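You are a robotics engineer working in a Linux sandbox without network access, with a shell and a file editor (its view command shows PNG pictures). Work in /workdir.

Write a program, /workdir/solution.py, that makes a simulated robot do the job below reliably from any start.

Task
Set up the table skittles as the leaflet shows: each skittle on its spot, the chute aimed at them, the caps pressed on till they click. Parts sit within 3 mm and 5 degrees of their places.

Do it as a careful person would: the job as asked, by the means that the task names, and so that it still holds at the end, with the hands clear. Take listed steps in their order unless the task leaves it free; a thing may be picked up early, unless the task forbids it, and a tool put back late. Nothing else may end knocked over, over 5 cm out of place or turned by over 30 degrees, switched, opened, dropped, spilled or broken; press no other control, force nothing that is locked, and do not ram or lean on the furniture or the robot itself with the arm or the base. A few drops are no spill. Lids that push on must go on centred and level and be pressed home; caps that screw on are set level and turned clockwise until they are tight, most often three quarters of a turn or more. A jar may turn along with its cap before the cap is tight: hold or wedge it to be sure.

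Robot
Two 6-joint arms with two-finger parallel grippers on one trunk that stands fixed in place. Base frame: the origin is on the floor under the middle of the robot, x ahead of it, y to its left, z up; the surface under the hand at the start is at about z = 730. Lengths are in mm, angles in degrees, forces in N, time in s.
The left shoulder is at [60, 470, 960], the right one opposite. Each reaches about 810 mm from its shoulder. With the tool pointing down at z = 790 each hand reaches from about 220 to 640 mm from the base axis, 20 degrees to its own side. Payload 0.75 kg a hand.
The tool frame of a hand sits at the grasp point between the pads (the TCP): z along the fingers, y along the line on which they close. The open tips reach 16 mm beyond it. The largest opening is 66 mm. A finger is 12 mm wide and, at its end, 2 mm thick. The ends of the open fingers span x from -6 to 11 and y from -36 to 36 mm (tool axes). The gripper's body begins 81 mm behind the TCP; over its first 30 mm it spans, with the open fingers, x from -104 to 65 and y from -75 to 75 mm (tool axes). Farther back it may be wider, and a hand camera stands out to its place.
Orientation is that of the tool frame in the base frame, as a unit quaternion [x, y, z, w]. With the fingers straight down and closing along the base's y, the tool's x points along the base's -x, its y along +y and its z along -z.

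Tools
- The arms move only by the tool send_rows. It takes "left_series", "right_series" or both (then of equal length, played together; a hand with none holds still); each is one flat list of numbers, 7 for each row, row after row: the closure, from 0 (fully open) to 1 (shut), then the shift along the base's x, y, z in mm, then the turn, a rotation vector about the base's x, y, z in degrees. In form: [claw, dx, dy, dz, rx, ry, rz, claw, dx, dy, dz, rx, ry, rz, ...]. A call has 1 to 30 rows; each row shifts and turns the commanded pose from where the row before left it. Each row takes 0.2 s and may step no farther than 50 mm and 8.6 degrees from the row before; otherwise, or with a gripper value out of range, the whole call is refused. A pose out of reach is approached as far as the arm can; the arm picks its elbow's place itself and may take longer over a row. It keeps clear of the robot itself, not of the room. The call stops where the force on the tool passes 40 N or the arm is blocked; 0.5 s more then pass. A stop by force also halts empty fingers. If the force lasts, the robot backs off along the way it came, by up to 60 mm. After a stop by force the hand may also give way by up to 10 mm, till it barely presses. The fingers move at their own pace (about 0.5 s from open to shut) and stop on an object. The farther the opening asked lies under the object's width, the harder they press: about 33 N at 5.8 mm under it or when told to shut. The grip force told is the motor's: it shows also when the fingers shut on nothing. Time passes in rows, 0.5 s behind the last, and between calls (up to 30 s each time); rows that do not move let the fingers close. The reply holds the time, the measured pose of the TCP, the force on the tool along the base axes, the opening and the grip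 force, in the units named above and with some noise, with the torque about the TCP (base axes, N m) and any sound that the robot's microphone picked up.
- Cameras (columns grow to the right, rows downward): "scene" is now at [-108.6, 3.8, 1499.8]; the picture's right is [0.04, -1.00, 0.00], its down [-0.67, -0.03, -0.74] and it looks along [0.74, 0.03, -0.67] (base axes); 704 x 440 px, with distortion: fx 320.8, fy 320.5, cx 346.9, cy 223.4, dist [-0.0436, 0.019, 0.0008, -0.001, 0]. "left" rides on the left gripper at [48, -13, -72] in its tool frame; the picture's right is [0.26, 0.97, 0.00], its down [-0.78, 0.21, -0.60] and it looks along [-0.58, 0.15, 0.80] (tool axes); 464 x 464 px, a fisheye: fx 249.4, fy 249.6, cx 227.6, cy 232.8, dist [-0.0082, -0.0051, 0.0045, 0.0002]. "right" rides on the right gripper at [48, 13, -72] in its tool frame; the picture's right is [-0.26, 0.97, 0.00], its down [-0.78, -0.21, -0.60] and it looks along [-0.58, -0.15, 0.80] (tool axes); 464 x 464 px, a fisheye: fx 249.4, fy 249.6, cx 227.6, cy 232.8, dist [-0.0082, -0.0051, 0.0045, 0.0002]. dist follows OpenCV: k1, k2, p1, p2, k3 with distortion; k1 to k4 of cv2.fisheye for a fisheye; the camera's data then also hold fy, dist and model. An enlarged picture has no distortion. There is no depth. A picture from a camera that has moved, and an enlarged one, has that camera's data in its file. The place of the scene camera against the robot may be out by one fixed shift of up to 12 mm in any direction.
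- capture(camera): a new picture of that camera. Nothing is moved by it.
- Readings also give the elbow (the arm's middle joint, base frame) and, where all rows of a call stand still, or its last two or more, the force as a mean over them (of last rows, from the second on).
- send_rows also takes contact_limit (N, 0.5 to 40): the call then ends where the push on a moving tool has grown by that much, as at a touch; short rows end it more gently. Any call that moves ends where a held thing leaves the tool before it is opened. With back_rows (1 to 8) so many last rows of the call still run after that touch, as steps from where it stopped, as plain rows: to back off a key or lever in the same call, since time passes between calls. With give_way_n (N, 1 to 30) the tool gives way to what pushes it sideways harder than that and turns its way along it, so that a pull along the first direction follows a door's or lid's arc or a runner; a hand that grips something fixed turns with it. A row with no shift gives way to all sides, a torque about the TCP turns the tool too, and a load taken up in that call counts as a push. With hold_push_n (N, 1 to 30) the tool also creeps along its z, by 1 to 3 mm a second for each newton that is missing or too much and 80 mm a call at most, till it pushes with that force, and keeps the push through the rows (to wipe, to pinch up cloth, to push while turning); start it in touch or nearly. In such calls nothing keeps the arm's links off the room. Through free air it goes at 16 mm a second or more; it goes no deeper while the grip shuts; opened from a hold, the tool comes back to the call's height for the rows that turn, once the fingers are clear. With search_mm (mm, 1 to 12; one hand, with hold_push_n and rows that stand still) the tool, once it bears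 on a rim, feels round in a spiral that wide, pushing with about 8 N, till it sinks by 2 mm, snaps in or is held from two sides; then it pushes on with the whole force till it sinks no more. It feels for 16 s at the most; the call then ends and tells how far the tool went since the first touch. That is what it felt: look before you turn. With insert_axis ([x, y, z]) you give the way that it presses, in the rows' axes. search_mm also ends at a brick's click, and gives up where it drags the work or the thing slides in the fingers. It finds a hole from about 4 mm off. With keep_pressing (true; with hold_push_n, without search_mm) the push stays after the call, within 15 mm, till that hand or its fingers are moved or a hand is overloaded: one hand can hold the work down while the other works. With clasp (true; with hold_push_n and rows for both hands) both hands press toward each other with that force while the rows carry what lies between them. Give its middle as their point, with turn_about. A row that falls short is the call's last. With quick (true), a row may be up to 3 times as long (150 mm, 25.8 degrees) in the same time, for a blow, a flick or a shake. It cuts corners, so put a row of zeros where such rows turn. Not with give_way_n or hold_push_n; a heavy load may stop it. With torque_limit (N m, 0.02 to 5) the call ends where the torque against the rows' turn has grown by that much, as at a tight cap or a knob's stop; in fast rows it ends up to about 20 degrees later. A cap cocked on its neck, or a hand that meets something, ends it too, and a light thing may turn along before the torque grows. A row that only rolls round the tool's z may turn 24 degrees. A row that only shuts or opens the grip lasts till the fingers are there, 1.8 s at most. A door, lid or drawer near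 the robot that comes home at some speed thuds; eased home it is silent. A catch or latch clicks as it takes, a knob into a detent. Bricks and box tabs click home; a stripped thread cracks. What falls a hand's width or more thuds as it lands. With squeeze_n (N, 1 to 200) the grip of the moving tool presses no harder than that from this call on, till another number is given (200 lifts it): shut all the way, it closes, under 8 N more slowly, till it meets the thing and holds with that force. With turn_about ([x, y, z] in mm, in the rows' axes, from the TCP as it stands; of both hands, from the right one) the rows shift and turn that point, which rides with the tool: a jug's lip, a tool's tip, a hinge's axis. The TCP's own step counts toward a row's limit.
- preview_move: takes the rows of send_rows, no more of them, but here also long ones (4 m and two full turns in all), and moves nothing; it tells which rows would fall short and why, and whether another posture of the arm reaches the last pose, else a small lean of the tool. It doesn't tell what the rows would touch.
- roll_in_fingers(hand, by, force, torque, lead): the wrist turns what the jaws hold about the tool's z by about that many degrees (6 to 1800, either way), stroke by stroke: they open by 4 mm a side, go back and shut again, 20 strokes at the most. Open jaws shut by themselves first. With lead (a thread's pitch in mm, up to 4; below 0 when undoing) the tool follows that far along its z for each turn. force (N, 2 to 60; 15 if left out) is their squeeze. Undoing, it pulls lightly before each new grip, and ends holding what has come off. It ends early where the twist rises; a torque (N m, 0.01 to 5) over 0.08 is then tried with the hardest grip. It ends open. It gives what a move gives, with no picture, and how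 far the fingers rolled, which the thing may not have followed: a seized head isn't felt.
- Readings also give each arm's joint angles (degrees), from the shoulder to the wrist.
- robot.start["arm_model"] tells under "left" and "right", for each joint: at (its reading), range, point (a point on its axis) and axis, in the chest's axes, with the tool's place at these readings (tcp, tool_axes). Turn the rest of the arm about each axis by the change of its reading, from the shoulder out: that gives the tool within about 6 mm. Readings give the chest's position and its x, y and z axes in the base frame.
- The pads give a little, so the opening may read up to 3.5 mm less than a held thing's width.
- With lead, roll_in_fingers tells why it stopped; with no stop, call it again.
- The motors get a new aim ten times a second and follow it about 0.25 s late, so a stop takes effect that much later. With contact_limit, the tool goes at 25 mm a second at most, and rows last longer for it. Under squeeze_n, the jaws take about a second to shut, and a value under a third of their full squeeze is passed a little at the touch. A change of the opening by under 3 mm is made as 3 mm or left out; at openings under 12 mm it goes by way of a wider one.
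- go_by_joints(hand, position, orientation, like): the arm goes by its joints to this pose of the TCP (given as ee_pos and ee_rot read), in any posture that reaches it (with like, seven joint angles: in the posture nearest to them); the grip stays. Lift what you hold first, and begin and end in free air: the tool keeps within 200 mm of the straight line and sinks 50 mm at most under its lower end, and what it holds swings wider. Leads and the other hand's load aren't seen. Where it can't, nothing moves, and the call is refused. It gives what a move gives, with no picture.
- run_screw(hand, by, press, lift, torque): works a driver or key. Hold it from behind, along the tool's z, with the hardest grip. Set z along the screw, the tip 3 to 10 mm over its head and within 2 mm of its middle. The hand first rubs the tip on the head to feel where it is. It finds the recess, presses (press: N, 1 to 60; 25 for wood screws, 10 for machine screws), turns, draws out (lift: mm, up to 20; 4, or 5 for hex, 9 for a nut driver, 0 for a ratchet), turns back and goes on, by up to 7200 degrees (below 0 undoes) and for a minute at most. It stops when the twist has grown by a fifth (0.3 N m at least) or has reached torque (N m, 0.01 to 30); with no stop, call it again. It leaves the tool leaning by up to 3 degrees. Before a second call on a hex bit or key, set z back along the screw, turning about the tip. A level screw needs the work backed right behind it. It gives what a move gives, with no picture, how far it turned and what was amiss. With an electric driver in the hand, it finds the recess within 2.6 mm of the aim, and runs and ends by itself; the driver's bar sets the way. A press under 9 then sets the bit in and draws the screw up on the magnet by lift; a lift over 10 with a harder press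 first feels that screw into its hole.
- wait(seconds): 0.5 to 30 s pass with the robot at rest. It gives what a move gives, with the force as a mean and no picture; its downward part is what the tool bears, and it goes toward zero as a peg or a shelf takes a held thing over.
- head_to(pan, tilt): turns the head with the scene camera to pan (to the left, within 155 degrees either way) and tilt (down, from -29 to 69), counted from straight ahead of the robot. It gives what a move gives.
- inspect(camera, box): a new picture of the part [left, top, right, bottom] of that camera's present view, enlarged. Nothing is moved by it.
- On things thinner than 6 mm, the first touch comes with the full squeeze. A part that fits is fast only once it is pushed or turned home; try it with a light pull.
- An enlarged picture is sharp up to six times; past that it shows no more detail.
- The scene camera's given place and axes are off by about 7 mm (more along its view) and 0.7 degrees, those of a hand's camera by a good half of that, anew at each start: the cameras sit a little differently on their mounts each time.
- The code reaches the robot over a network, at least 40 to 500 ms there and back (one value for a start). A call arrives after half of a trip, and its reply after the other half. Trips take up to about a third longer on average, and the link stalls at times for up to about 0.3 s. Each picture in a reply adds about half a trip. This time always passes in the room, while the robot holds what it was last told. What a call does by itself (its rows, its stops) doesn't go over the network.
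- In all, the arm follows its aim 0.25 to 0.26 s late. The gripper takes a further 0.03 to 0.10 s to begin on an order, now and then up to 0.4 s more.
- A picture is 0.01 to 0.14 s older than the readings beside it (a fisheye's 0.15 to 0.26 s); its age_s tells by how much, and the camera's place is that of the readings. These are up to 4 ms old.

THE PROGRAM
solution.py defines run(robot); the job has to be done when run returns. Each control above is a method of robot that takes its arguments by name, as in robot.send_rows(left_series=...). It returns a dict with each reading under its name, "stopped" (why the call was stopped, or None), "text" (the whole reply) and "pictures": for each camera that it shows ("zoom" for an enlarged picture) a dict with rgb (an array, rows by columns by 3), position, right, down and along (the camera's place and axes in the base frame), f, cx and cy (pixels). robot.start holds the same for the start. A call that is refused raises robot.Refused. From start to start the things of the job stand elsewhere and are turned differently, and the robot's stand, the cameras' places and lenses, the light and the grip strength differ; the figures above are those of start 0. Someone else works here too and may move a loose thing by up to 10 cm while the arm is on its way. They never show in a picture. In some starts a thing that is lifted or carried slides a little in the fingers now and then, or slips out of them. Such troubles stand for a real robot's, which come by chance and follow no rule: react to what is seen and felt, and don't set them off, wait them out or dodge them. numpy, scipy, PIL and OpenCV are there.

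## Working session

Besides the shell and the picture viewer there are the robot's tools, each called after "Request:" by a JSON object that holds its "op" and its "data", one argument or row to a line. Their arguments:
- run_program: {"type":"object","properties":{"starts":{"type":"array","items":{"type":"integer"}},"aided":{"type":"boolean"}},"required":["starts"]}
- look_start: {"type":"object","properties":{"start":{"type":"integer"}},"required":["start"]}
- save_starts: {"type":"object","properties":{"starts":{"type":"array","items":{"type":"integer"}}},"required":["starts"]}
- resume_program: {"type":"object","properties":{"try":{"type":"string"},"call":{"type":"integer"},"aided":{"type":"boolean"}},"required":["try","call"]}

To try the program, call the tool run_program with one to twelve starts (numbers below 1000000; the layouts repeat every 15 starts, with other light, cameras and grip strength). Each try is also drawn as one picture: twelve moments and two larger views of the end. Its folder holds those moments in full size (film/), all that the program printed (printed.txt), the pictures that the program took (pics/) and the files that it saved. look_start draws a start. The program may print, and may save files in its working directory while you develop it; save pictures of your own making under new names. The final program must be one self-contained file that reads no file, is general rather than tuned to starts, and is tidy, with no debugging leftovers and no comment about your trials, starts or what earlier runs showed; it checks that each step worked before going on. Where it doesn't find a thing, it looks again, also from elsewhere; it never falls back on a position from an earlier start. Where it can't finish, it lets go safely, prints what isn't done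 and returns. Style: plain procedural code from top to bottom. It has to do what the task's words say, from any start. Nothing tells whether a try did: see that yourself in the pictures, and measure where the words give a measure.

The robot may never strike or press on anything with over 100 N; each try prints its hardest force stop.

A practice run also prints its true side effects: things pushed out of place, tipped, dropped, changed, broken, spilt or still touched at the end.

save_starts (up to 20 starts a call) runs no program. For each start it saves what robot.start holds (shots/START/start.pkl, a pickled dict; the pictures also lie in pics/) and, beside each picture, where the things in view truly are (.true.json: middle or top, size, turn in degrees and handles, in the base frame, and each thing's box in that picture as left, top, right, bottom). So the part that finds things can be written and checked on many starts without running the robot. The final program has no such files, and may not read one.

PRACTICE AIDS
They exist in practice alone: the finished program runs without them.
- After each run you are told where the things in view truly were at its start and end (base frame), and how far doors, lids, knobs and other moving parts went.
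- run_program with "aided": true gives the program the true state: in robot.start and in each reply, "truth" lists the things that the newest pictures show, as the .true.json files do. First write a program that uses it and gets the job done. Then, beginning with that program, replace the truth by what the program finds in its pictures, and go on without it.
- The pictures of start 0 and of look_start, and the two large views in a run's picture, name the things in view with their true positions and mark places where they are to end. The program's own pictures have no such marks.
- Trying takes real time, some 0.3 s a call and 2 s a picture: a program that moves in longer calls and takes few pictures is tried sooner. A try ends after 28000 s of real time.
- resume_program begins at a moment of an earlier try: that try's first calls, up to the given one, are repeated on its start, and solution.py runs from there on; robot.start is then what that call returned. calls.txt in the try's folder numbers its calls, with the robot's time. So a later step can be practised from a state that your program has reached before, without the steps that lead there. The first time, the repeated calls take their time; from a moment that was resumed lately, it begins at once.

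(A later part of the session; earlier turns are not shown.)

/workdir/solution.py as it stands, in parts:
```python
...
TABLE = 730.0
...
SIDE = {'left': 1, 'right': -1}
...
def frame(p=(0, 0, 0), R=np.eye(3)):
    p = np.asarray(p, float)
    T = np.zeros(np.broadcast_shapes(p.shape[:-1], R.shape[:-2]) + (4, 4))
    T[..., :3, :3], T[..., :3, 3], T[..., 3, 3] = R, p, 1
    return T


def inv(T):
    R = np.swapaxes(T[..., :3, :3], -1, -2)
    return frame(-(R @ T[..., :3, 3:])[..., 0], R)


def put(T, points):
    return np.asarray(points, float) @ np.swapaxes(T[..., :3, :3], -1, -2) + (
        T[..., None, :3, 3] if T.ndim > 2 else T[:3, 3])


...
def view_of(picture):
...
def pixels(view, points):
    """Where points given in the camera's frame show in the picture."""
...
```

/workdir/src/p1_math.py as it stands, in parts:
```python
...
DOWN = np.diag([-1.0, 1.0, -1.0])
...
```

```bash
cd /workdir; for f in dev/load.py dev/dbg.py dev/exp5.py dev/exp4.py dev/exp6.py dev/t12.py dev/t13.py dev/t11.py mont.py; do echo "#### $f"; cat $f; done; ls runs/009_start0 runs/009_start0/pics | head -40; ls shots/0 shots/0/pics
```

```text
#### dev/load.py
import pickle,glob,time,sys,json
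for f in sorted(glob.glob('src/p*.py'))+['dev/dbg.py']: exec(compile(open(f).read(),f,'exec'))
np.set_printoptions(suppress=True,linewidth=200,precision=2)
#### dev/dbg.py
def overlay(v,items,scale=2,gamma=.7,others=()):
    im=(255*(np.clip(v['rgb'],0,255)[...,::-1]/255.)**gamma).astype('u1'); im=cv2.resize(im,None,fx=scale,fy=scale,interpolation=cv2.INTER_CUBIC)
    for shape,T in items:
        E=outline(shape,T); P,n=across(E,T)
        k=in_view(v,P,0)&~blocked(P*.98,[o for o in list(items)+list(others) if o[1] is not T],.7); E,P,n=E[k],P[k],n[k]
        if not len(E): continue
        o,w=edge_steps(v,E,P,n,3); good=(w*np.exp(-.5*(o/.85)**2)).sum(1)
        for (x,y),g in zip((pixels(v,P)+.5)*scale-.5,good):
            cv2.circle(im,(int(round(x*4)),int(round(y*4))),4,(0,255,0) if g>.15 else (255,0,255),-1,cv2.LINE_AA,2)
    return im
def grid(ims,cols):
    h=max(i.shape[0] for i in ims); w=max(i.shape[1] for i in ims); M=np.zeros(((len(ims)+cols-1)//cols*h,cols*w,3),'u1')
    for k,i in enumerate(ims):
        r,c=divmod(k,cols); M[r*h:r*h+i.shape[0],c*w:c*w+i.shape[1]]=i
    return M
def loadpic(path):
    import json
    j=json.load(open(path+'.json')); j['rgb']=cv2.imread(path+'.png')[...,::-1]; return view_of(j)
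#### dev/exp5.py
import pickle
LOG=[]
def play(robot,arm,aims,tag,**kw):
    T=forward(arm['hand'],np.array([arm['aim'],*aims])); rows=[]
    for A,B in zip(T,T[1:]):
        rows.append([arm['claw'],*(B[:3,3]-A[:3,3]),*(Rotation.from_matrix(B[:3,:3]@A[:3,:3].T).as_rotvec()/DEG)])
    for i in range(0,len(rows),30):
        r=robot.send_rows(**{arm['hand']+'_series':[float(x) for row in rows[i:i+30] for x in row]},**kw)
        if r['stopped']: print('STOP',r['text'])
    arm['aim']=np.array(aims[-1]); take_reading(arm,r); note(arm,r,tag); return r
def note(arm,r,tag):
    LOG.append(dict(tag=tag,hand=arm['hand'],aim=arm['aim'].copy(),q=arm['q'].copy(),way=arm['way'].copy(),goal=arm.get('goal'),t=r['time_s'],p=r[arm['hand']+'_ee_pos'],el=r[arm['hand']+'_elbow'],ja=r[arm['hand']+'_joint angles'],F=r[arm['hand']+'_wrist_force'],M=r[arm['hand']+'_wrist_torque']))
def err(arm): 
    A=forward(arm['hand'],arm['q']); B=forward(arm['hand'],arm['goal']); return np.r_[A[:3,3]-B[:3,3],norm(untwist(inv(A)@B)[3:])/DEG].round(1)

def orient(yaw,tilt,az): return rot(2,az*DEG)@rot(1,-tilt*DEG)@rot(2,(yaw-az)*DEG)@np.diag([-1.,1,-1])
def glide(robot,arm,poses,tag,step=25,learn=True):
    h=arm['hand']; aims=[]
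    for T in poses:
        goal=backward(h,T); q0=arm['goal']; d=goal-q0
        n=int(np.ceil(max(norm(forward(h,q0)[:3,3]-T[:3,3])/step,abs(d).sum()/(6*DEG),1e-3)))
        for k in range(n):
            arm['way']=np.clip(arm['way']+d/n/(0.15*DEG),-1,1)
            aims.append(q0+d*(k+1)/n+arm['bias']+arm['way']*arm['slack'])
        arm['goal']=goal
    play(robot,arm,aims+aims[-1:],tag)
    A=forward(h,arm['q']); e=untwist(inv(A)@T)
    if learn:
        g=arm['gain']; arm['bias']=arm['bias']+backward(h,T@twist(e*[g,g,g,.5,.5,.5]))-goal
    return err(arm)
def run(robot):
    np.set_printoptions(suppress=True,linewidth=200)
    rng=np.random.default_rng(0)
    for h in ['left','right']:
        s=SIDE[h]
        arm=dict(hand=h,claw=0.,way=np.zeros(6),bias=np.array([0,-1.1,-.3,0,0,0])*DEG)
        T=frame([300,480*s,1050],orient(0,0,0))
        r=robot.go_by_joints(hand=h,position=list(T[:3,3]),orientation=list(Rotation.from_matrix(T[:3,:3]).as_quat()))
        take_reading(arm,r); arm['aim']=backward(h,T); arm['goal']=arm['q']; note(arm,r,'gbj')
        for mode,slack in enumerate([[.08,.9,.22,.05,.1,.05],[0,.8,0,0,0,0],[.12,.9,.35,.1,.2,.1]]):
          arm['slack']=np.array(slack)*DEG
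          for k,(p,o) in enumerate([([400,250*s,900],(-30*s,0,0)),([590,100*s,900],(-35*s,33,-35*s)),([330,20*s,900],(0,10,-60*s))]):
            T=frame(p,orient(*o)); arm['gain']=1; out=[glide(robot,arm,[shifted(T,[0,0,30]),T],'far',35)]
            T=shifted(T,[0,0,-25]); out.append(glide(robot,arm,[T],'down',10)); arm['gain']=.7
            for i in range(3): T=shifted(T,[*rng.normal(0,1,2),0]); out.append(glide(robot,arm,[shifted(T,[0,0,8]),T],'bounce',4))
            for i in range(3): T=shifted(T,[*rng.normal(0,1,2),-5]); out.append(glide(robot,arm,[T],'step',3))
            T=shifted(T,[0,0,-20]); out.append(glide(robot,arm,[T],'down2',5))
            out.append(glide(robot,arm,[shifted(T,[0,0,20])],'up',5,False))
            for l in LOG[-10:]: l['mode']=mode
            for l,o in zip(LOG[-10:],out): l['err']=o
        if h=='left': glide(robot,arm,[frame([300,480*s,1050],orient(0,0,0))],'far',35)
    pickle.dump(LOG,open('log.pkl','wb'))
#### dev/exp4.py
import pickle
LOG=[]
def play(robot,arm,aims,tag,**kw):
    T=forward(arm['hand'],np.array([arm['aim'],*aims])); rows=[]
    for A,B in zip(T,T[1:]):
        rows.append([arm['claw'],*(B[:3,3]-A[:3,3]),*(Rotation.from_matrix(B[:3,:3]@A[:3,:3].T).as_rotvec()/DEG)])
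    for i in range(0,len(rows),30):
        r=robot.send_rows(**{arm['hand']+'_series':[float(x) for row in rows[i:i+30] for x in row]},**kw)
        if r['stopped']: print('STOP',r['text'])
    arm['aim']=np.array(aims[-1]); take_reading(arm,r); note(arm,r,tag); return r
def note(arm,r,tag):
    LOG.append(dict(tag=tag,hand=arm['hand'],aim=arm['aim'].copy(),q=arm['q'].copy(),way=arm['way'].copy(),goal=arm.get('goal'),t=r['time_s'],p=r[arm['hand']+'_ee_pos'],el=r[arm['hand']+'_elbow'],ja=r[arm['hand']+'_joint angles'],F=r[arm['hand']+'_wrist_force'],M=r[arm['hand']+'_wrist_torque']))
def err(arm): 
    A=forward(arm['hand'],arm['q']); B=forward(arm['hand'],arm['goal']); return np.r_[A[:3,3]-B[:3,3],norm(untwist(inv(A)@B)[3:])/DEG].round(1)
def go(robot,arm,goal,relax,tag,step=25):
    arm['goal']=goal
    d=goal-arm['q']; A=forward(arm['hand'],arm['q']); B=forward(arm['hand'],goal)
    n=int(np.ceil(max(norm(A[:3,3]-B[:3,3])/step,abs(d).sum()/(6*DEG),1e-3)))
    ask=abs(d)>np.array([.03,.03,.04,.06,.06,.1])*DEG
    arm['way']=np.where(ask,np.sign(d),arm['way'])
    aims=[np.where(ask,arm['q']+d*(k+1)/n+arm['bias']+arm['way']*SLACK,arm['aim']) for k in range(n)]
    edge=aims[-1]
    if relax: aims+=[edge]*2+[np.where(ask,goal+arm['bias'],arm['aim'])]
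    else: aims+=[edge]
    play(robot,arm,aims,tag)
    arm['bias']=np.where(ask,arm['bias']+goal-arm['q'],arm['bias'])
    return err(arm)
def orient(yaw,tilt,az): return rot(2,az*DEG)@rot(1,-tilt*DEG)@rot(2,(yaw-az)*DEG)@np.diag([-1.,1,-1])

def run(robot):
    h='right'; s=-1
    arm=dict(hand=h,claw=0.,way=np.zeros(6),bias=np.zeros(6))
    T=frame([420,-250,880],orient(30,15,30))
    r=robot.go_by_joints(hand=h,position=list(T[:3,3]),orientation=list(Rotation.from_matrix(T[:3,:3]).as_quat()))
    take_reading(arm,r); arm['aim']=backward(h,T); note(arm,r,'gbj')
    for i in range(3): play(robot,arm,[arm['aim']],'zero')
    for j,st,n in [(0,.06,10),(2,.15,12),(1,.2,12),(4,.1,10)]:
        for sg in (1,-1,-1,1)[:4 if j==0 else 2]:
            for i in range(n+(4 if sg<0 else 0)): play(robot,arm,[arm['aim']+np.eye(6)[j]*st*sg*DEG],f'j{j}')
    for rows in (1,1,4,4,10):
        for sg in (1,-1): play(robot,arm,[arm['aim']+np.eye(6)[0]*sg*DEG*(k+1)/rows for k in range(rows)],f'w{rows}')
    pickle.dump(LOG,open('log.pkl','wb'))
#### dev/exp6.py
import pickle
LOG=[]

def run(robot):
    out={'start':robot.start}
    for h in SIDE:
        T=frame([300,480*SIDE[h],1050],np.diag([-1.,1,-1]))
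        r=robot.go_by_joints(hand=h,position=list(T[:3,3]),orientation=list(Rotation.from_matrix(T[:3,:3]).as_quat()))
    robot.head_to(pan=0,tilt=48)
    p=robot.capture(camera='scene')['pictures']['scene']; v=view_of(p); out['scene']=p
    uv=pixels(v,put(inv(v['T']),box(200,880,-620,560,730,800)))
    lo,hi=uv.min(0),uv.max(0); print(lo,hi,p['f'])
    lo=np.maximum(lo,0); hi=np.minimum(hi,[703,439])
    xs=np.linspace(lo[0],hi[0],4); out['tiles']=[]
        p=robot.inspect(camera='scene',box=[int(a)-4,int(lo[1]),int(b)+4,int(hi[1])])['pictures']['zoom']; out['tiles'].append(p); print(p['rgb'].shape,p['f'],p['cx'],p['cy'])
    pickle.dump(out,open('log.pkl','wb'))
#### dev/t12.py
import pickle,glob
for f in sorted(glob.glob('src/p[1234]*.py'))+['dev/dbg.py']: exec(open(f).read())
np.set_printoptions(suppress=True,linewidth=200)
A=[];ims=[]
for s in range(15):
    st=pickle.load(open(f'shots/{s}/start.pkl','rb'))
    for h in SIDE:
        v=view_of(st['pictures'][h]); M=inv(read_pose(st,h))@v['T']; F=fingers_shape(st[h+'_opening'])
        r=max((track([v],F,inv(M)@frame(d),spread([3,3,3,.4,.4,.4],M),[],.06) for d in [(0,0,0),(0,0,-4),(0,0,4),(3,0,0),(-3,0,0),(0,3,0),(0,-3,0)]),key=lambda r:r['share'])
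        d=untwist(inv(M)@inv(r['T'])); e=untwist(M@r['T']); A.append(np.r_[e[:3],e[3:]/DEG,r['share'],M[:3,3],inv(r['T'])[:3,3]]); ims.append(overlay(v,[(F,r['T'])],.7,.5))
A=np.array(A); print(A.round(1)[:12]); print(A.mean(0).round(2),A.std(0).round(2),A[:,6].min())
cv2.imwrite('v/a.png',grid(ims[:18],6))
#### dev/t13.py
exec(open('dev/load.py').read())
L=pickle.load(open('runs/009_start0/log.pkl','rb')); t=[view_of(p) for p in L['tiles']]
v=mosaic(mosaic(t[0],t[1]),t[2]); t0=time.time()
f=search_board(v); print(f['share'],f['sight'],untwist(f['T']),time.time()-t0)
B=frame([*f['T'][:2,3],DECK],rot(2,heading(f['T']))); v['T']=B@inv(f['T'])@v['T']
world=dict(board=B,parts=[],refuted=[])
search_missing(v,world); print(time.time()-t0)
for p in world['parts']:
    r=fit(v,KINDS[p['kind']]['shape'],p['T'],STANDING,bodies(world,p),3); print(p['kind'],p['T'][:3,3],round(heading(p['T'])/DEG,1),round(r['share'],2),round(r['sight'],2))
h,free=clutter(v,world); print(time.time()-t0)
im=overlay(v,[(s,inv(v['T'])@T) for s,T in bodies(world)],1.5)
H=cv2.applyColorMap((h.reshape(170,-1)[::-1,::-1]*.85+20*free.reshape(170,-1)[::-1,::-1]).clip(0,255).astype('u1'),cv2.COLORMAP_JET)
cv2.imwrite('v/a.png',grid([im,cv2.resize(H,None,fx=3,fy=3)],1))
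#### dev/t11.py
exec(open('dev/t7.py').read().split("if __name__")[0]); exec(open('src/p4_arm.py').read())
from scipy.spatial import cKDTree
L=pickle.load(open('runs/005_start0/log.pkl','rb'))
def fing(D,op):
    globals().update(D); s=new_shape('finger')
    for a in(-1,1):
        P=np.array([(tb,0,16),(tf,0,16),(tb,tt,16),(tf,tt,16),(nx,ny,nz),(nx,no,nz),(bx2,ny,nz),(bx2,no,nz)])+[0,op/2+g0,0]
        add_block(s,P*[1,a,1],'finger',1.5,False)
    s=finish(s); s['edges']=s['edges'][s['edges'][:,2]>-25]; return s
D['g0']=0.
obs=[]
for i,l in enumerate(L):
    if l['tag'] in('fingraw','fing') and l['pictures']:
        m=[x for x in L[:i] if 'right_ee_pos' in x][-1]; v=view_of(list(l['pictures'].values())[0])
        if v['T'][2,3]>1200: continue
        if m['right_opening']>5: obs.append(dict(v=v,op=m['right_opening'],M=inv(read_pose(m,'right'))@v['T']))
T=inv(obs[0]['M'])@frame([0,0,-4.4]); keys='tf tt nx ny no bx2 g0'.split()
for it in range(int(sys.argv[1])):
    H=np.diag([1/9]*3+[1/.008**2]*3+[1.]*len(keys))*100; g=np.zeros(len(H)); g[:6]=-H[:6,:6]@untwist(obs[0]['M']@T)
    for o in obs:
        v=o['v']; s=fing(D,o['op']); E=outline(s,T); P,n=across(E,T); k=in_view(v,P); sp=max(3,int(v['f']*.025/(1+it)))
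        off,w=edge_steps(v,E[k],P[k],n[k],sp); b=w*np.exp(-.5*(off/(.5*sp))**2); res=(b*off).sum(1)/(b.sum(1)+1e-9); W=b.sum(1)/(b.sum(1)+.15)
        gain=v['f']/norm(P[k]); no_=n[k]@T[:3,:3]; J=np.c_[no_,np.cross(E[k,:3],no_)]*gain[:,None]; K=[]
        for key in keys:
            E2=outline(fing({**D,key:D[key]+1e-4},o['op']),T); dd,ii=cKDTree(E2[:,:3]).query(E[k,:3]); K.append(((E2[ii,:3]-E[k,:3])*no_).sum(1)*gain/1e-4*(dd<.002))
        A=np.c_[J,np.array(K).T]; H+=(A.T*W)@A; g+=(A.T*W)@res
    dx=np.linalg.solve(H,g); T=T@twist(dx[:6])
    if it>3:
        for k,x in zip(keys,dx[6:]): D[k]+=x
print({k:round(float(D[k]),2) for k in keys},untwist(obs[0]['M']@T).round(3))
for o in obs:
    r=track([o['v']],fing(D,o['op']),inv(o['M']),spread([3,3,3,.4,.4,.4],o['M']),[],.06); print(o['op'],o['v']['f'],untwist(o['M']@r['T']).round(3),round(r['share'],2),r['seen'])
cv2.imwrite('v/a.png',grid([overlay(o['v'],[(fing(D,o['op']),T)],1.3,.5) for o in obs[:6]],3))
#### mont.py
import sys,cv2,numpy as np
out=sys.argv[1]; cols=int(sys.argv[2]); sc=float(sys.argv[3]); fs=sys.argv[4:]
ims=[cv2.imread(f) for f in fs]
ims=[cv2.resize(i,None,fx=sc,fy=sc,interpolation=cv2.INTER_AREA if sc<1 else cv2.INTER_CUBIC) for i in ims]
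h=max(i.shape[0] for i in ims); w=max(i.shape[1] for i in ims)
rows=(len(ims)+cols-1)//cols
M=np.zeros((rows*h,cols*w,3),np.uint8)
for k,i in enumerate(ims):
    r,c=divmod(k,cols); M[r*h:r*h+i.shape[0],c*w:c*w+i.shape[1]]=i
    cv2.putText(M,fs[k][-28:],(c*w+3,r*h+12),0,0.4,(0,255,255),1)
cv2.imwrite(out,M)
runs/009_start0:
calls.txt
film
film.png
log.pkl
pics
printed.txt
solution.py

runs/009_start0/pics:
000_left.json
000_left.png
000_right.json
000_right.png
000_scene.json
000_scene.png
004_scene.json
004_scene.png
005_zoom.json
005_zoom.png
006_zoom.json
006_zoom.png
007_zoom.json
007_zoom.png
shots/0:
pics
start.pkl

shots/0/pics:
000_left.json
000_left.png
000_left.true.json
000_right.json
000_right.png
000_right.true.json
000_scene.json
000_scene.png
000_scene.true.json
```

View /workdir/start0/pics/000_scene.png

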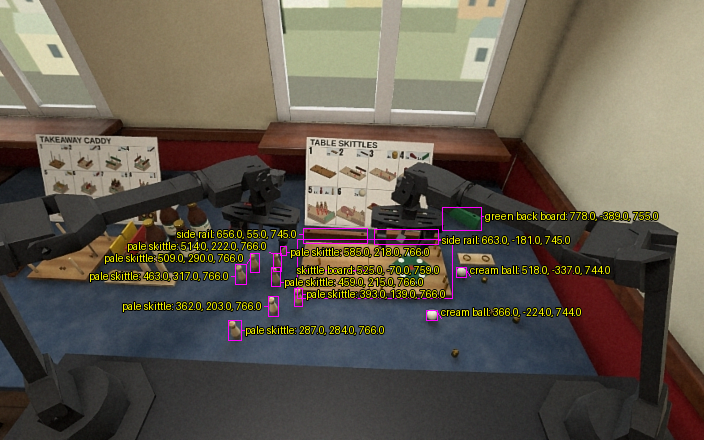

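```bash
cd /workdir && python mont.py v/a.png 2 1 runs/009_start0/pics/005_zoom.png runs/009_start0/pics/006_zoom.png runs/009_start0/pics/007_zoom.png runs/009_start0/pics/004_scene.png; ls v; ls runs/003_start0/pics runs/005_start0/pics | head -150 | tr '\n' ' '; cat shots/0/pics/000_scene.true.json | head -c 2500
```

```text
a.png
b.png
f101.png
f103.png
f105.png
f107.png
f109.png
f111.png
f113.png
f115.png
f117.png
f119.png
f121.png
f123.png
f125.png
f127.png
f129.png
f131.png
f133.png
f135.png
f137.png
f139.png
f141.png
f143.png
f145.png
f147.png
f149.png
f151.png
f153.png
f156.png
f158.png
f160.png
f162.png
f164.png
f166.png
f168.png
f170.png
f172.png
f174.png
f176.png
f178.png
f180.png
f182.png
f184.png
f186.png
f188.png
f190.png
f192.png
f194.png
f196.png
f198.png
f200.png
f202.png
f204.png
f206.png
f208.png
f210.png
f212.png
f214.png
f95.png
f97.png
f99.png
rect009.png
rect010.png
rect011.png
s009.png
s010.png
s011.png
runs/003_start0/pics: 000_left.json 000_left.png 000_right.json 000_right.png 000_scene.json 000_scene.png 003_scene.json 003_scene.png 004_zoom.json 004_zoom.png 005_zoom.json 005_zoom.png 006_zoom.json 006_zoom.png 007_zoom.json 007_zoom.png 008_zoom.json 008_zoom.png 009_zoom.json 009_zoom.png 010_zoom.json 010_zoom.png 011_zoom.json 011_zoom.png 012_zoom.json 012_zoom.png 013_zoom.json 013_zoom.png 014_zoom.json 014_zoom.png  runs/005_start0/pics: 000_left.json 000_left.png 000_right.json 000_right.png 000_scene.json 000_scene.png 004_scene.json 004_scene.png 005_zoom.json 005_zoom.png 007_zoom.json 007_zoom.png 009_zoom.json 009_zoom.png 012_zoom.json 012_zoom.png 014_zoom.json 014_zoom.png 017_zoom.json 017_zoom.png 020_zoom.json 020_zoom.png 022_right.json 022_right.png 023_zoom.json 023_zoom.png 024_zoom.json 024_zoom.png 026_right.json 026_right.png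 027_zoom.json 027_zoom.png 030_right.json 030_right.png 031_zoom.json 031_zoom.png 033_right.json 033_right.png 034_zoom.json 034_zoom.png 035_zoom.json 035_zoom.png 040_right.json 040_right.png 041_zoom.json 041_zoom.png 045_right.json 045_right.png 046_zoom.json 046_zoom.png 051_right.json 051_right.png 052_zoom.json 052_zoom.png 057_right.json 057_right.png 058_zoom.json 058_zoom.png 063_right.json 063_right.png 064_zoom.json 064_zoom.png 069_right.json 069_right.png 070_zoom.json 070_zoom.png 075_right.json 075_right.png 076_zoom.json 076_zoom.png 082_left.json 082_left.png 083_zoom.json 083_zoom.png 088_left.json 088_left.png 089_zoom.json 089_zoom.png 093_left.json 093_left.png 094_zoom.json 094_zoom.png 099_left.json 099_left.png 100_zoom.json 100_zoom.png 103_zoom.json 103_zoom.png 104_zoom.json 104_zoom.png {"time_s": 0.0, "things": [{"name": "skittle board", "centre": [525.0, -70.0, 759.0], "size": [440.0, 190.0, 58.0], "yaw": -90.0, "tilt": 0, "foot_top_z": [730.0, 788.0], "box": [297, 239, 452, 298]}, {"name": "side rail", "centre": [656.0, 55.0, 745.0], "size": [212.0, 18.0, 30.0], "yaw": -92.0, "tilt": 0, "foot_top_z": [730.0, 760.0], "box": [303, 228, 367, 243]}, {"name": "side rail", "centre": [663.0, -181.0, 745.0], "size": [212.0, 18.0, 30.0], "yaw": -92.0, "tilt": 0, "foot_top_z": [730.0, 760.0], "box": [374, 229, 438, 244]}, {"name": "green back board", "centre": [778.0, -389.0, 755.0], "size": [146.0, 18.0, 50.0], "yaw": 44.0, "tilt": 0, "foot_top_z": [730.0, 780.0], "box": [442, 207, 481, 230]}, {"name": "red chute", "centre": [733.0, 377.0, 762.0], "size": [141.0, 38.0, 64.0], "yaw": 153.0, "tilt": 0, "foot_top_z": [730.0, 794.0]}, {"name": "pale skittle", "centre": [514.0, 222.0, 766.0], "size": [22.0, 22.0, 72.0], "yaw": 55.0, "tilt": 0, "foot_top_z":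 [730.0, 802.0], "box": [273, 253, 281, 271]}, {"name": "pale skittle", "centre": [459.0, 215.0, 766.0], "size": [22.0, 22.0, 72.0], "yaw": 146.0, "tilt": 0, "foot_top_z": [730.0, 802.0], "box": [271, 267, 280, 286]}, {"name": "pale skittle", "centre": [463.0, 317.0, 766.0], "size": [22.0, 22.0, 72.0], "yaw": 124.0, "tilt": 0, "foot_top_z": [730.0, 802.0], "box": [235, 264, 246, 284]}, {"name": "pale skittle", "centre": [585.0, 218.0, 766.0], "size": [22.0, 22.0, 72.0], "yaw": -116.0, "tilt": 0, "foot_top_z": [730.0, 802.0], "box": [280, 246, 286, 255]}, {"name": "red skittle", "centre": [638.0, 224.0, 766.0], "size": [22.0, 22.0, 72.0], "yaw": -178.0, "tilt": 0, "foot_top_z": [730.0, 802.0]}, {"name": "pale skittle", "centre": [509.0, 290.0, 766.0], "size": [22.0, 22.0, 72.0], "yaw": -72.0, "tilt": 0, "foot_top_z": [730.0, 802.0], "box": [250, 253, 259, 272]}, {"name": "pale skittle", "centre": [362.0, 203.0, 766.0], "size": [22.0, 22.0, 72.0], "yaw": 10.0, "tilt": 0, "foot_top_z": [730.0, 802.0], "box": [268, 296, 278, 316]}, {"name": "pale skittle", "centre": [393.0, 139.0, 766.0], "size": [22.0, 22.0, 72.0], "yaw": -105.0, "tilt": 0, "foot_top_z": [730.0, 802.0], "box": [294, 288, 302, 306]}, {"name": "pale skittle", "centre": [287.0, 284.0, 766.0], "size": [22.0, 22.0, 72.0], "yaw": -173.0, "tilt": 0, "foot_top_z": [730.0, 802.0], "box": [228, 320, 241, 340]}, {"name": "cream ball", "centre": [518.0, -337.0, 744.0], "size": [28.0, 28.0, 28.0], "yaw": -151.0, "tilt": 0, "foot_top_z": [730.0, 7
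```

View /workdir/v/a.png

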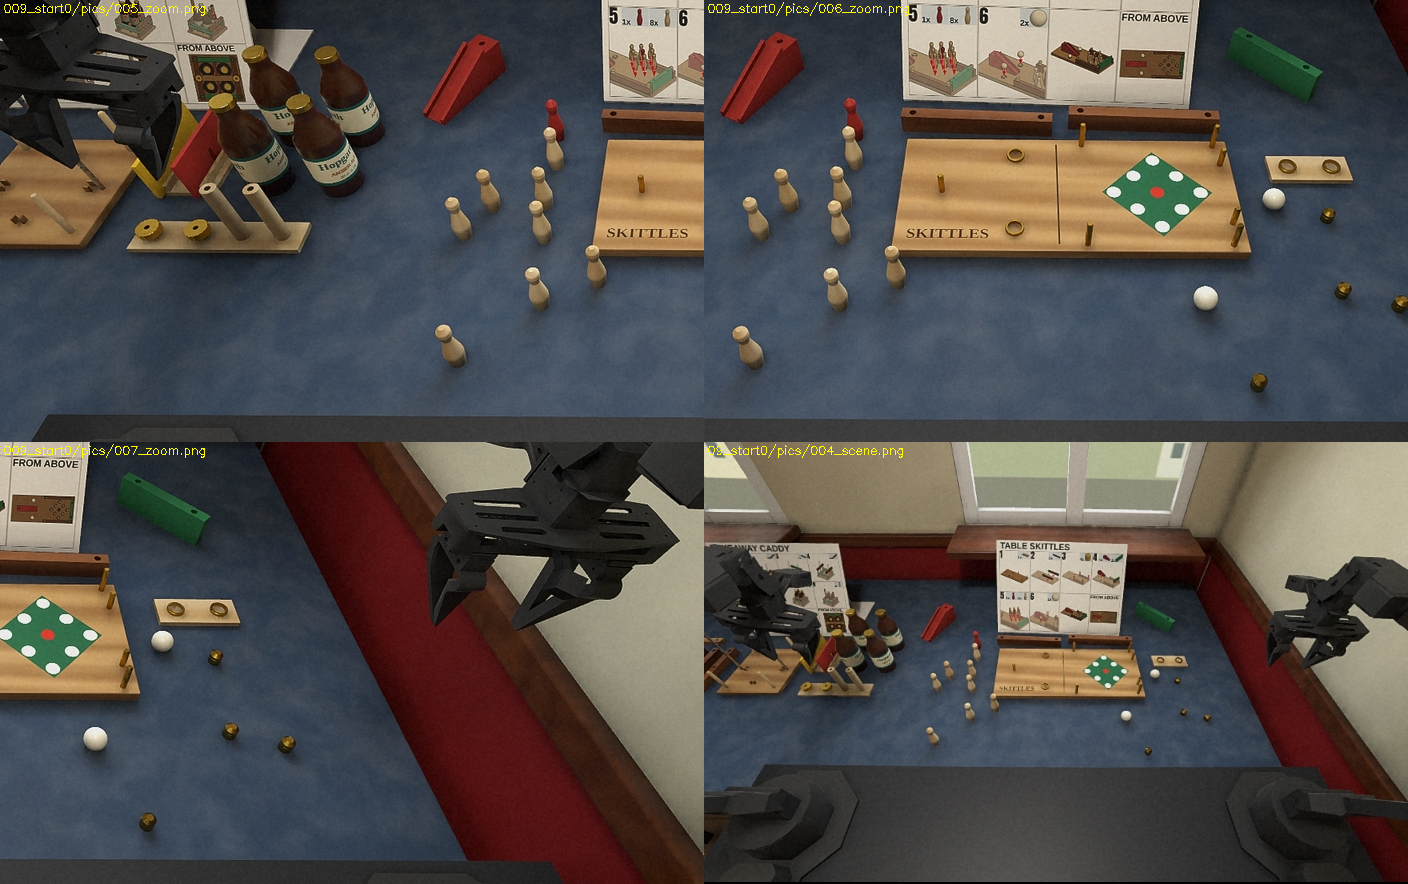

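```bash
cd /workdir && cat runs/009_start0/printed.txt | head -20; cat runs/009_start0/calls.txt; python - <<'E'
import pickle
L=pickle.load(open('runs/005_start0/log.pkl','rb'))
for l in L[:40]:
    if 'text' in l and 'right_ee_pos' in l: print(l.keys()); print(l['text']); print(l['pictures'].keys()); break
print([(l['tag'],l.get('right_opening')) for l in L if l['tag'].startswith('fing')])
E
cat dev/exp2.py | head -50; cat dev/move0.py
```

```text
[103.3318494  148.62956465] [615.01585085 334.92545513] 320.8
(442, 704, 3) 746.0 727.0 179.3
(442, 704, 3) 755.0 324.0 178.9
(442, 704, 3) 742.1 -79.3 179.5
1 1.6 s go_by_joints
2 3.3 s go_by_joints
3 4.5 s head_to
4 4.6 s capture
5 4.7 s inspect
6 4.8 s inspect
7 4.9 s inspect
dict_keys(['stopped', 'text', 'time_s', 'left_ee_pos', 'left_ee_rot', 'left_wrist_force', 'left_wrist_torque', 'left_opening', 'left_gripper_force', 'left_joint angles', 'left_elbow', 'right_ee_pos', 'right_ee_rot', 'right_wrist_force', 'right_wrist_torque', 'right_opening', 'right_gripper_force', 'right_joint angles', 'right_elbow', 'chest position', 'chest axes', 'head pan, tilt', 'arm_model', 'tag', 'cmd', 'pictures'])
time_s: 0.0
left_ee_pos: [371.7, 191.8, 990.5]
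left_ee_rot: [0.001, 1.0, 0.004, -0.004]
left_wrist_force: [-0.7, -0.2, -0.6]
left_wrist_torque: [-0.03, 0.0, -0.03]
left_opening: 66.0
left_gripper_force: 0.0
left_joint angles: [41.7, 12.8, 0.0, 86.7, 0.0, 81.3, 41.6]
left_elbow: [153.1, 387.3, 1238.9]
right_ee_pos: [400.7, -119.3, 966.5]
right_ee_rot: [-0.001, 1.0, -0.005, -0.005]
right_wrist_force: [0.6, -0.7, 0.5]
right_wrist_torque: [0.01, 0.03, 0.01]
right_opening: 66.0
right_gripper_force: 0.0
right_joint angles: [45.8, 28.0, 0.0, 67.9, 0.0, 85.0, 45.7]
right_elbow: [194.9, -330.9, 1197.1]
chest position: [-0.0, 0.2, 960.0]
chest axes: [[1.0, 0.0, 0.0], [0.0, 1.0, 0.0], [0.0, 0.0, 1.0]]
head pan, tilt: [2.2, 42.1]
dict_keys(['scene', 'right', 'left'])
[('fingraw', None), ('fing', None), ('fing', None), ('fingraw', None), ('fing', None), ('fingraw', None), ('fing', None), ('fingraw', None), ('fing', None), ('fing', None)]
def run(robot):
    for h in SIDE: CMD[h]=pose(robot.start,h)
    rec('start',robot.start)
    goto(robot,'left',[300,480,1050],DOWN)
    robot.head_to(pan=-5,tilt=50)
    def szoom(P,half,tag):
        v=view(robot.capture(camera='scene')['pictures']['scene']) if not S else S[0]
        S[:]=[v]
        u=pixels(v,put(inv(v['T']),np.array(P,float)))
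        rec(tag,robot.inspect(camera='scene',box=[int(u[0]-half*1.6),int(u[1]-half),int(u[0]+half*1.6),int(u[1]+half)]))
    def hz(h,P,half,tag):
        v=view(rec(tag+'raw',robot.capture(camera=h))['pictures'][h])
        u=pixels(v,put(inv(v['T']),np.array(P,float)))
        u=np.clip(u,half,463-half)
        r=rec(tag,robot.inspect(camera=h,box=[int(u[0]-half),int(u[1]-half),int(u[0]+half),int(u[1]+half)]))
        print(tag,r['text'],r['pictures']['zoom']['rgb'].shape,r['pictures']['zoom']['f'])
    S=[]
    h='right'
    for R in [orient(0,0),orient(90,0),orient(90,45,0),orient(0,45,0),orient(0,90,70),orient(90,90,70),orient(0,0)]:
        p=np.array([400,-120,950]); goto(robot,h,p,R)
        szoom(p-R[:,2]*70,70,'grip')
    for c in (0,.4,.7,1):
        r=goto(robot,h,[420,-180,830],orient(0,0),claw=c,still=4); print(r['right_opening'])
        hz(h,[420,-180,830],100,'fing')
        if c in(0,1): szoom([420,-180,860],40,'fing')
    def look(h,P,d,yaw,tilt,az,tag,half=70):
        R=orient(yaw,tilt,az); a=R@np.array([-.58,.15*SIDE[h],.8]); c=np.array(P)-a*d; p=c-R@[48,-13*SIDE[h],-72]
        print(tag,p,ik(h,p,R) is not None)
        goto(robot,h,CMD[h][0]*[1,1,0]+[0,0,880],CMD[h][1]); goto(robot,h,p*[1,1,0]+[0,0,880],R); goto(robot,h,p,R,still=1); hz(h,P,half,tag)
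    look(h,[441,-271,770],150,0,0,0,'pin',90)
    look(h,[441,-271,770],160,60,30,60,'pin',90)
    look(h,[463,0,748],150,30,25,40,'ring')
    look(h,[366,-390,740],150,0,0,0,'cap',90)
    look(h,[366,-390,740],160,0,30,0,'cap',90)
    look(h,[778,-389,760],250,0,35,0,'back',100)
    look(h,[663,-181,750],230,20,30,20,'rail',130)
    goto(robot,h,[330,-450,1050],DOWN)
    h='left'
    look(h,[287,284,766],200,0,0,0,'skit',80)
    look(h,[393,139,766],220,-45,30,-45,'skit',80)
    look(h,[733,377,766],270,0,30,0,'chute',100)
    look(h,[733,377,766],270,40,30,20,'chute',100)
    goto(robot,'left',[300,480,1050],DOWN)
    szoom([733,377,766],36,'chute'); szoom([650,550,830],70,'bottles')
    pickle.dump(LOG,open('log.pkl','wb'))
LOG=[]
CMD={}
def rec(tag,r):
    d={k:v for k,v in r.items() if k!='pictures'}; d['tag']=tag; d['cmd']={h:(CMD[h][0].copy(),CMD[h][1].copy()) for h in CMD}
    d['pictures']=r['pictures']; LOG.append(d); return r
def goto(robot,h,p,R,claw=0,step=35,still=0,tag='goto',**kw):
    p=np.array(p,float); p0,R0=CMD[h]; rv=np.degrees(Ro.from_matrix(R@R0.T).as_rotvec())
    n=int(max(1,np.ceil(np.linalg.norm(p-p0)/step),np.ceil(np.linalg.norm(rv)/8)))
    CMD[h]=(p,R)
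    r=robot.send_rows(**{h+'_series':[claw,*((p-p0)/n),*(rv/n)]*n+[claw,0,0,0,0,0,0]*still},**kw)
    if r['stopped']: print('STOP',r['stopped'])
    return rec(tag,r)
```

```bash
cd /workdir && cat > dev/exp7.py <<'E'
import pickle
def run(robot):
    out={}
    for h in SIDE:
        T=frame([300,480*SIDE[h],1050],DOWN)
        r=robot.go_by_joints(hand=h,position=list(T[:3,3]),orientation=list(Rotation.from_matrix(T[:3,:3]).as_quat()))
    robot.head_to(pan=0,tilt=48)
    r=robot.capture(camera='scene'); p=r['pictures']['scene']; v=view_of(p); out['scene']=p; out['truth']=r.get('truth')
    uv=pixels(v,put(inv(v['T']),[(225,560,TABLE),(225,-620,TABLE),(850,0,TABLE+70)]))
    left,right=max(uv[0,0],0),min(uv[1,0],703); mid=(left+right)/2; out['tiles']=[]
    for a,b in ((left,mid+4),(mid-4,right)):
        p=robot.inspect(camera='scene',box=[int(a),int(uv[2,1]),int(b),int(uv[:2,1].max())])['pictures']['zoom']; out['tiles'].append(p)
    pickle.dump(out,open('log.pkl','wb'))
E
cat src/p1* src/p2* src/p3* src/p4* dev/exp7.py > solution.py
```

```text
(no output)
```

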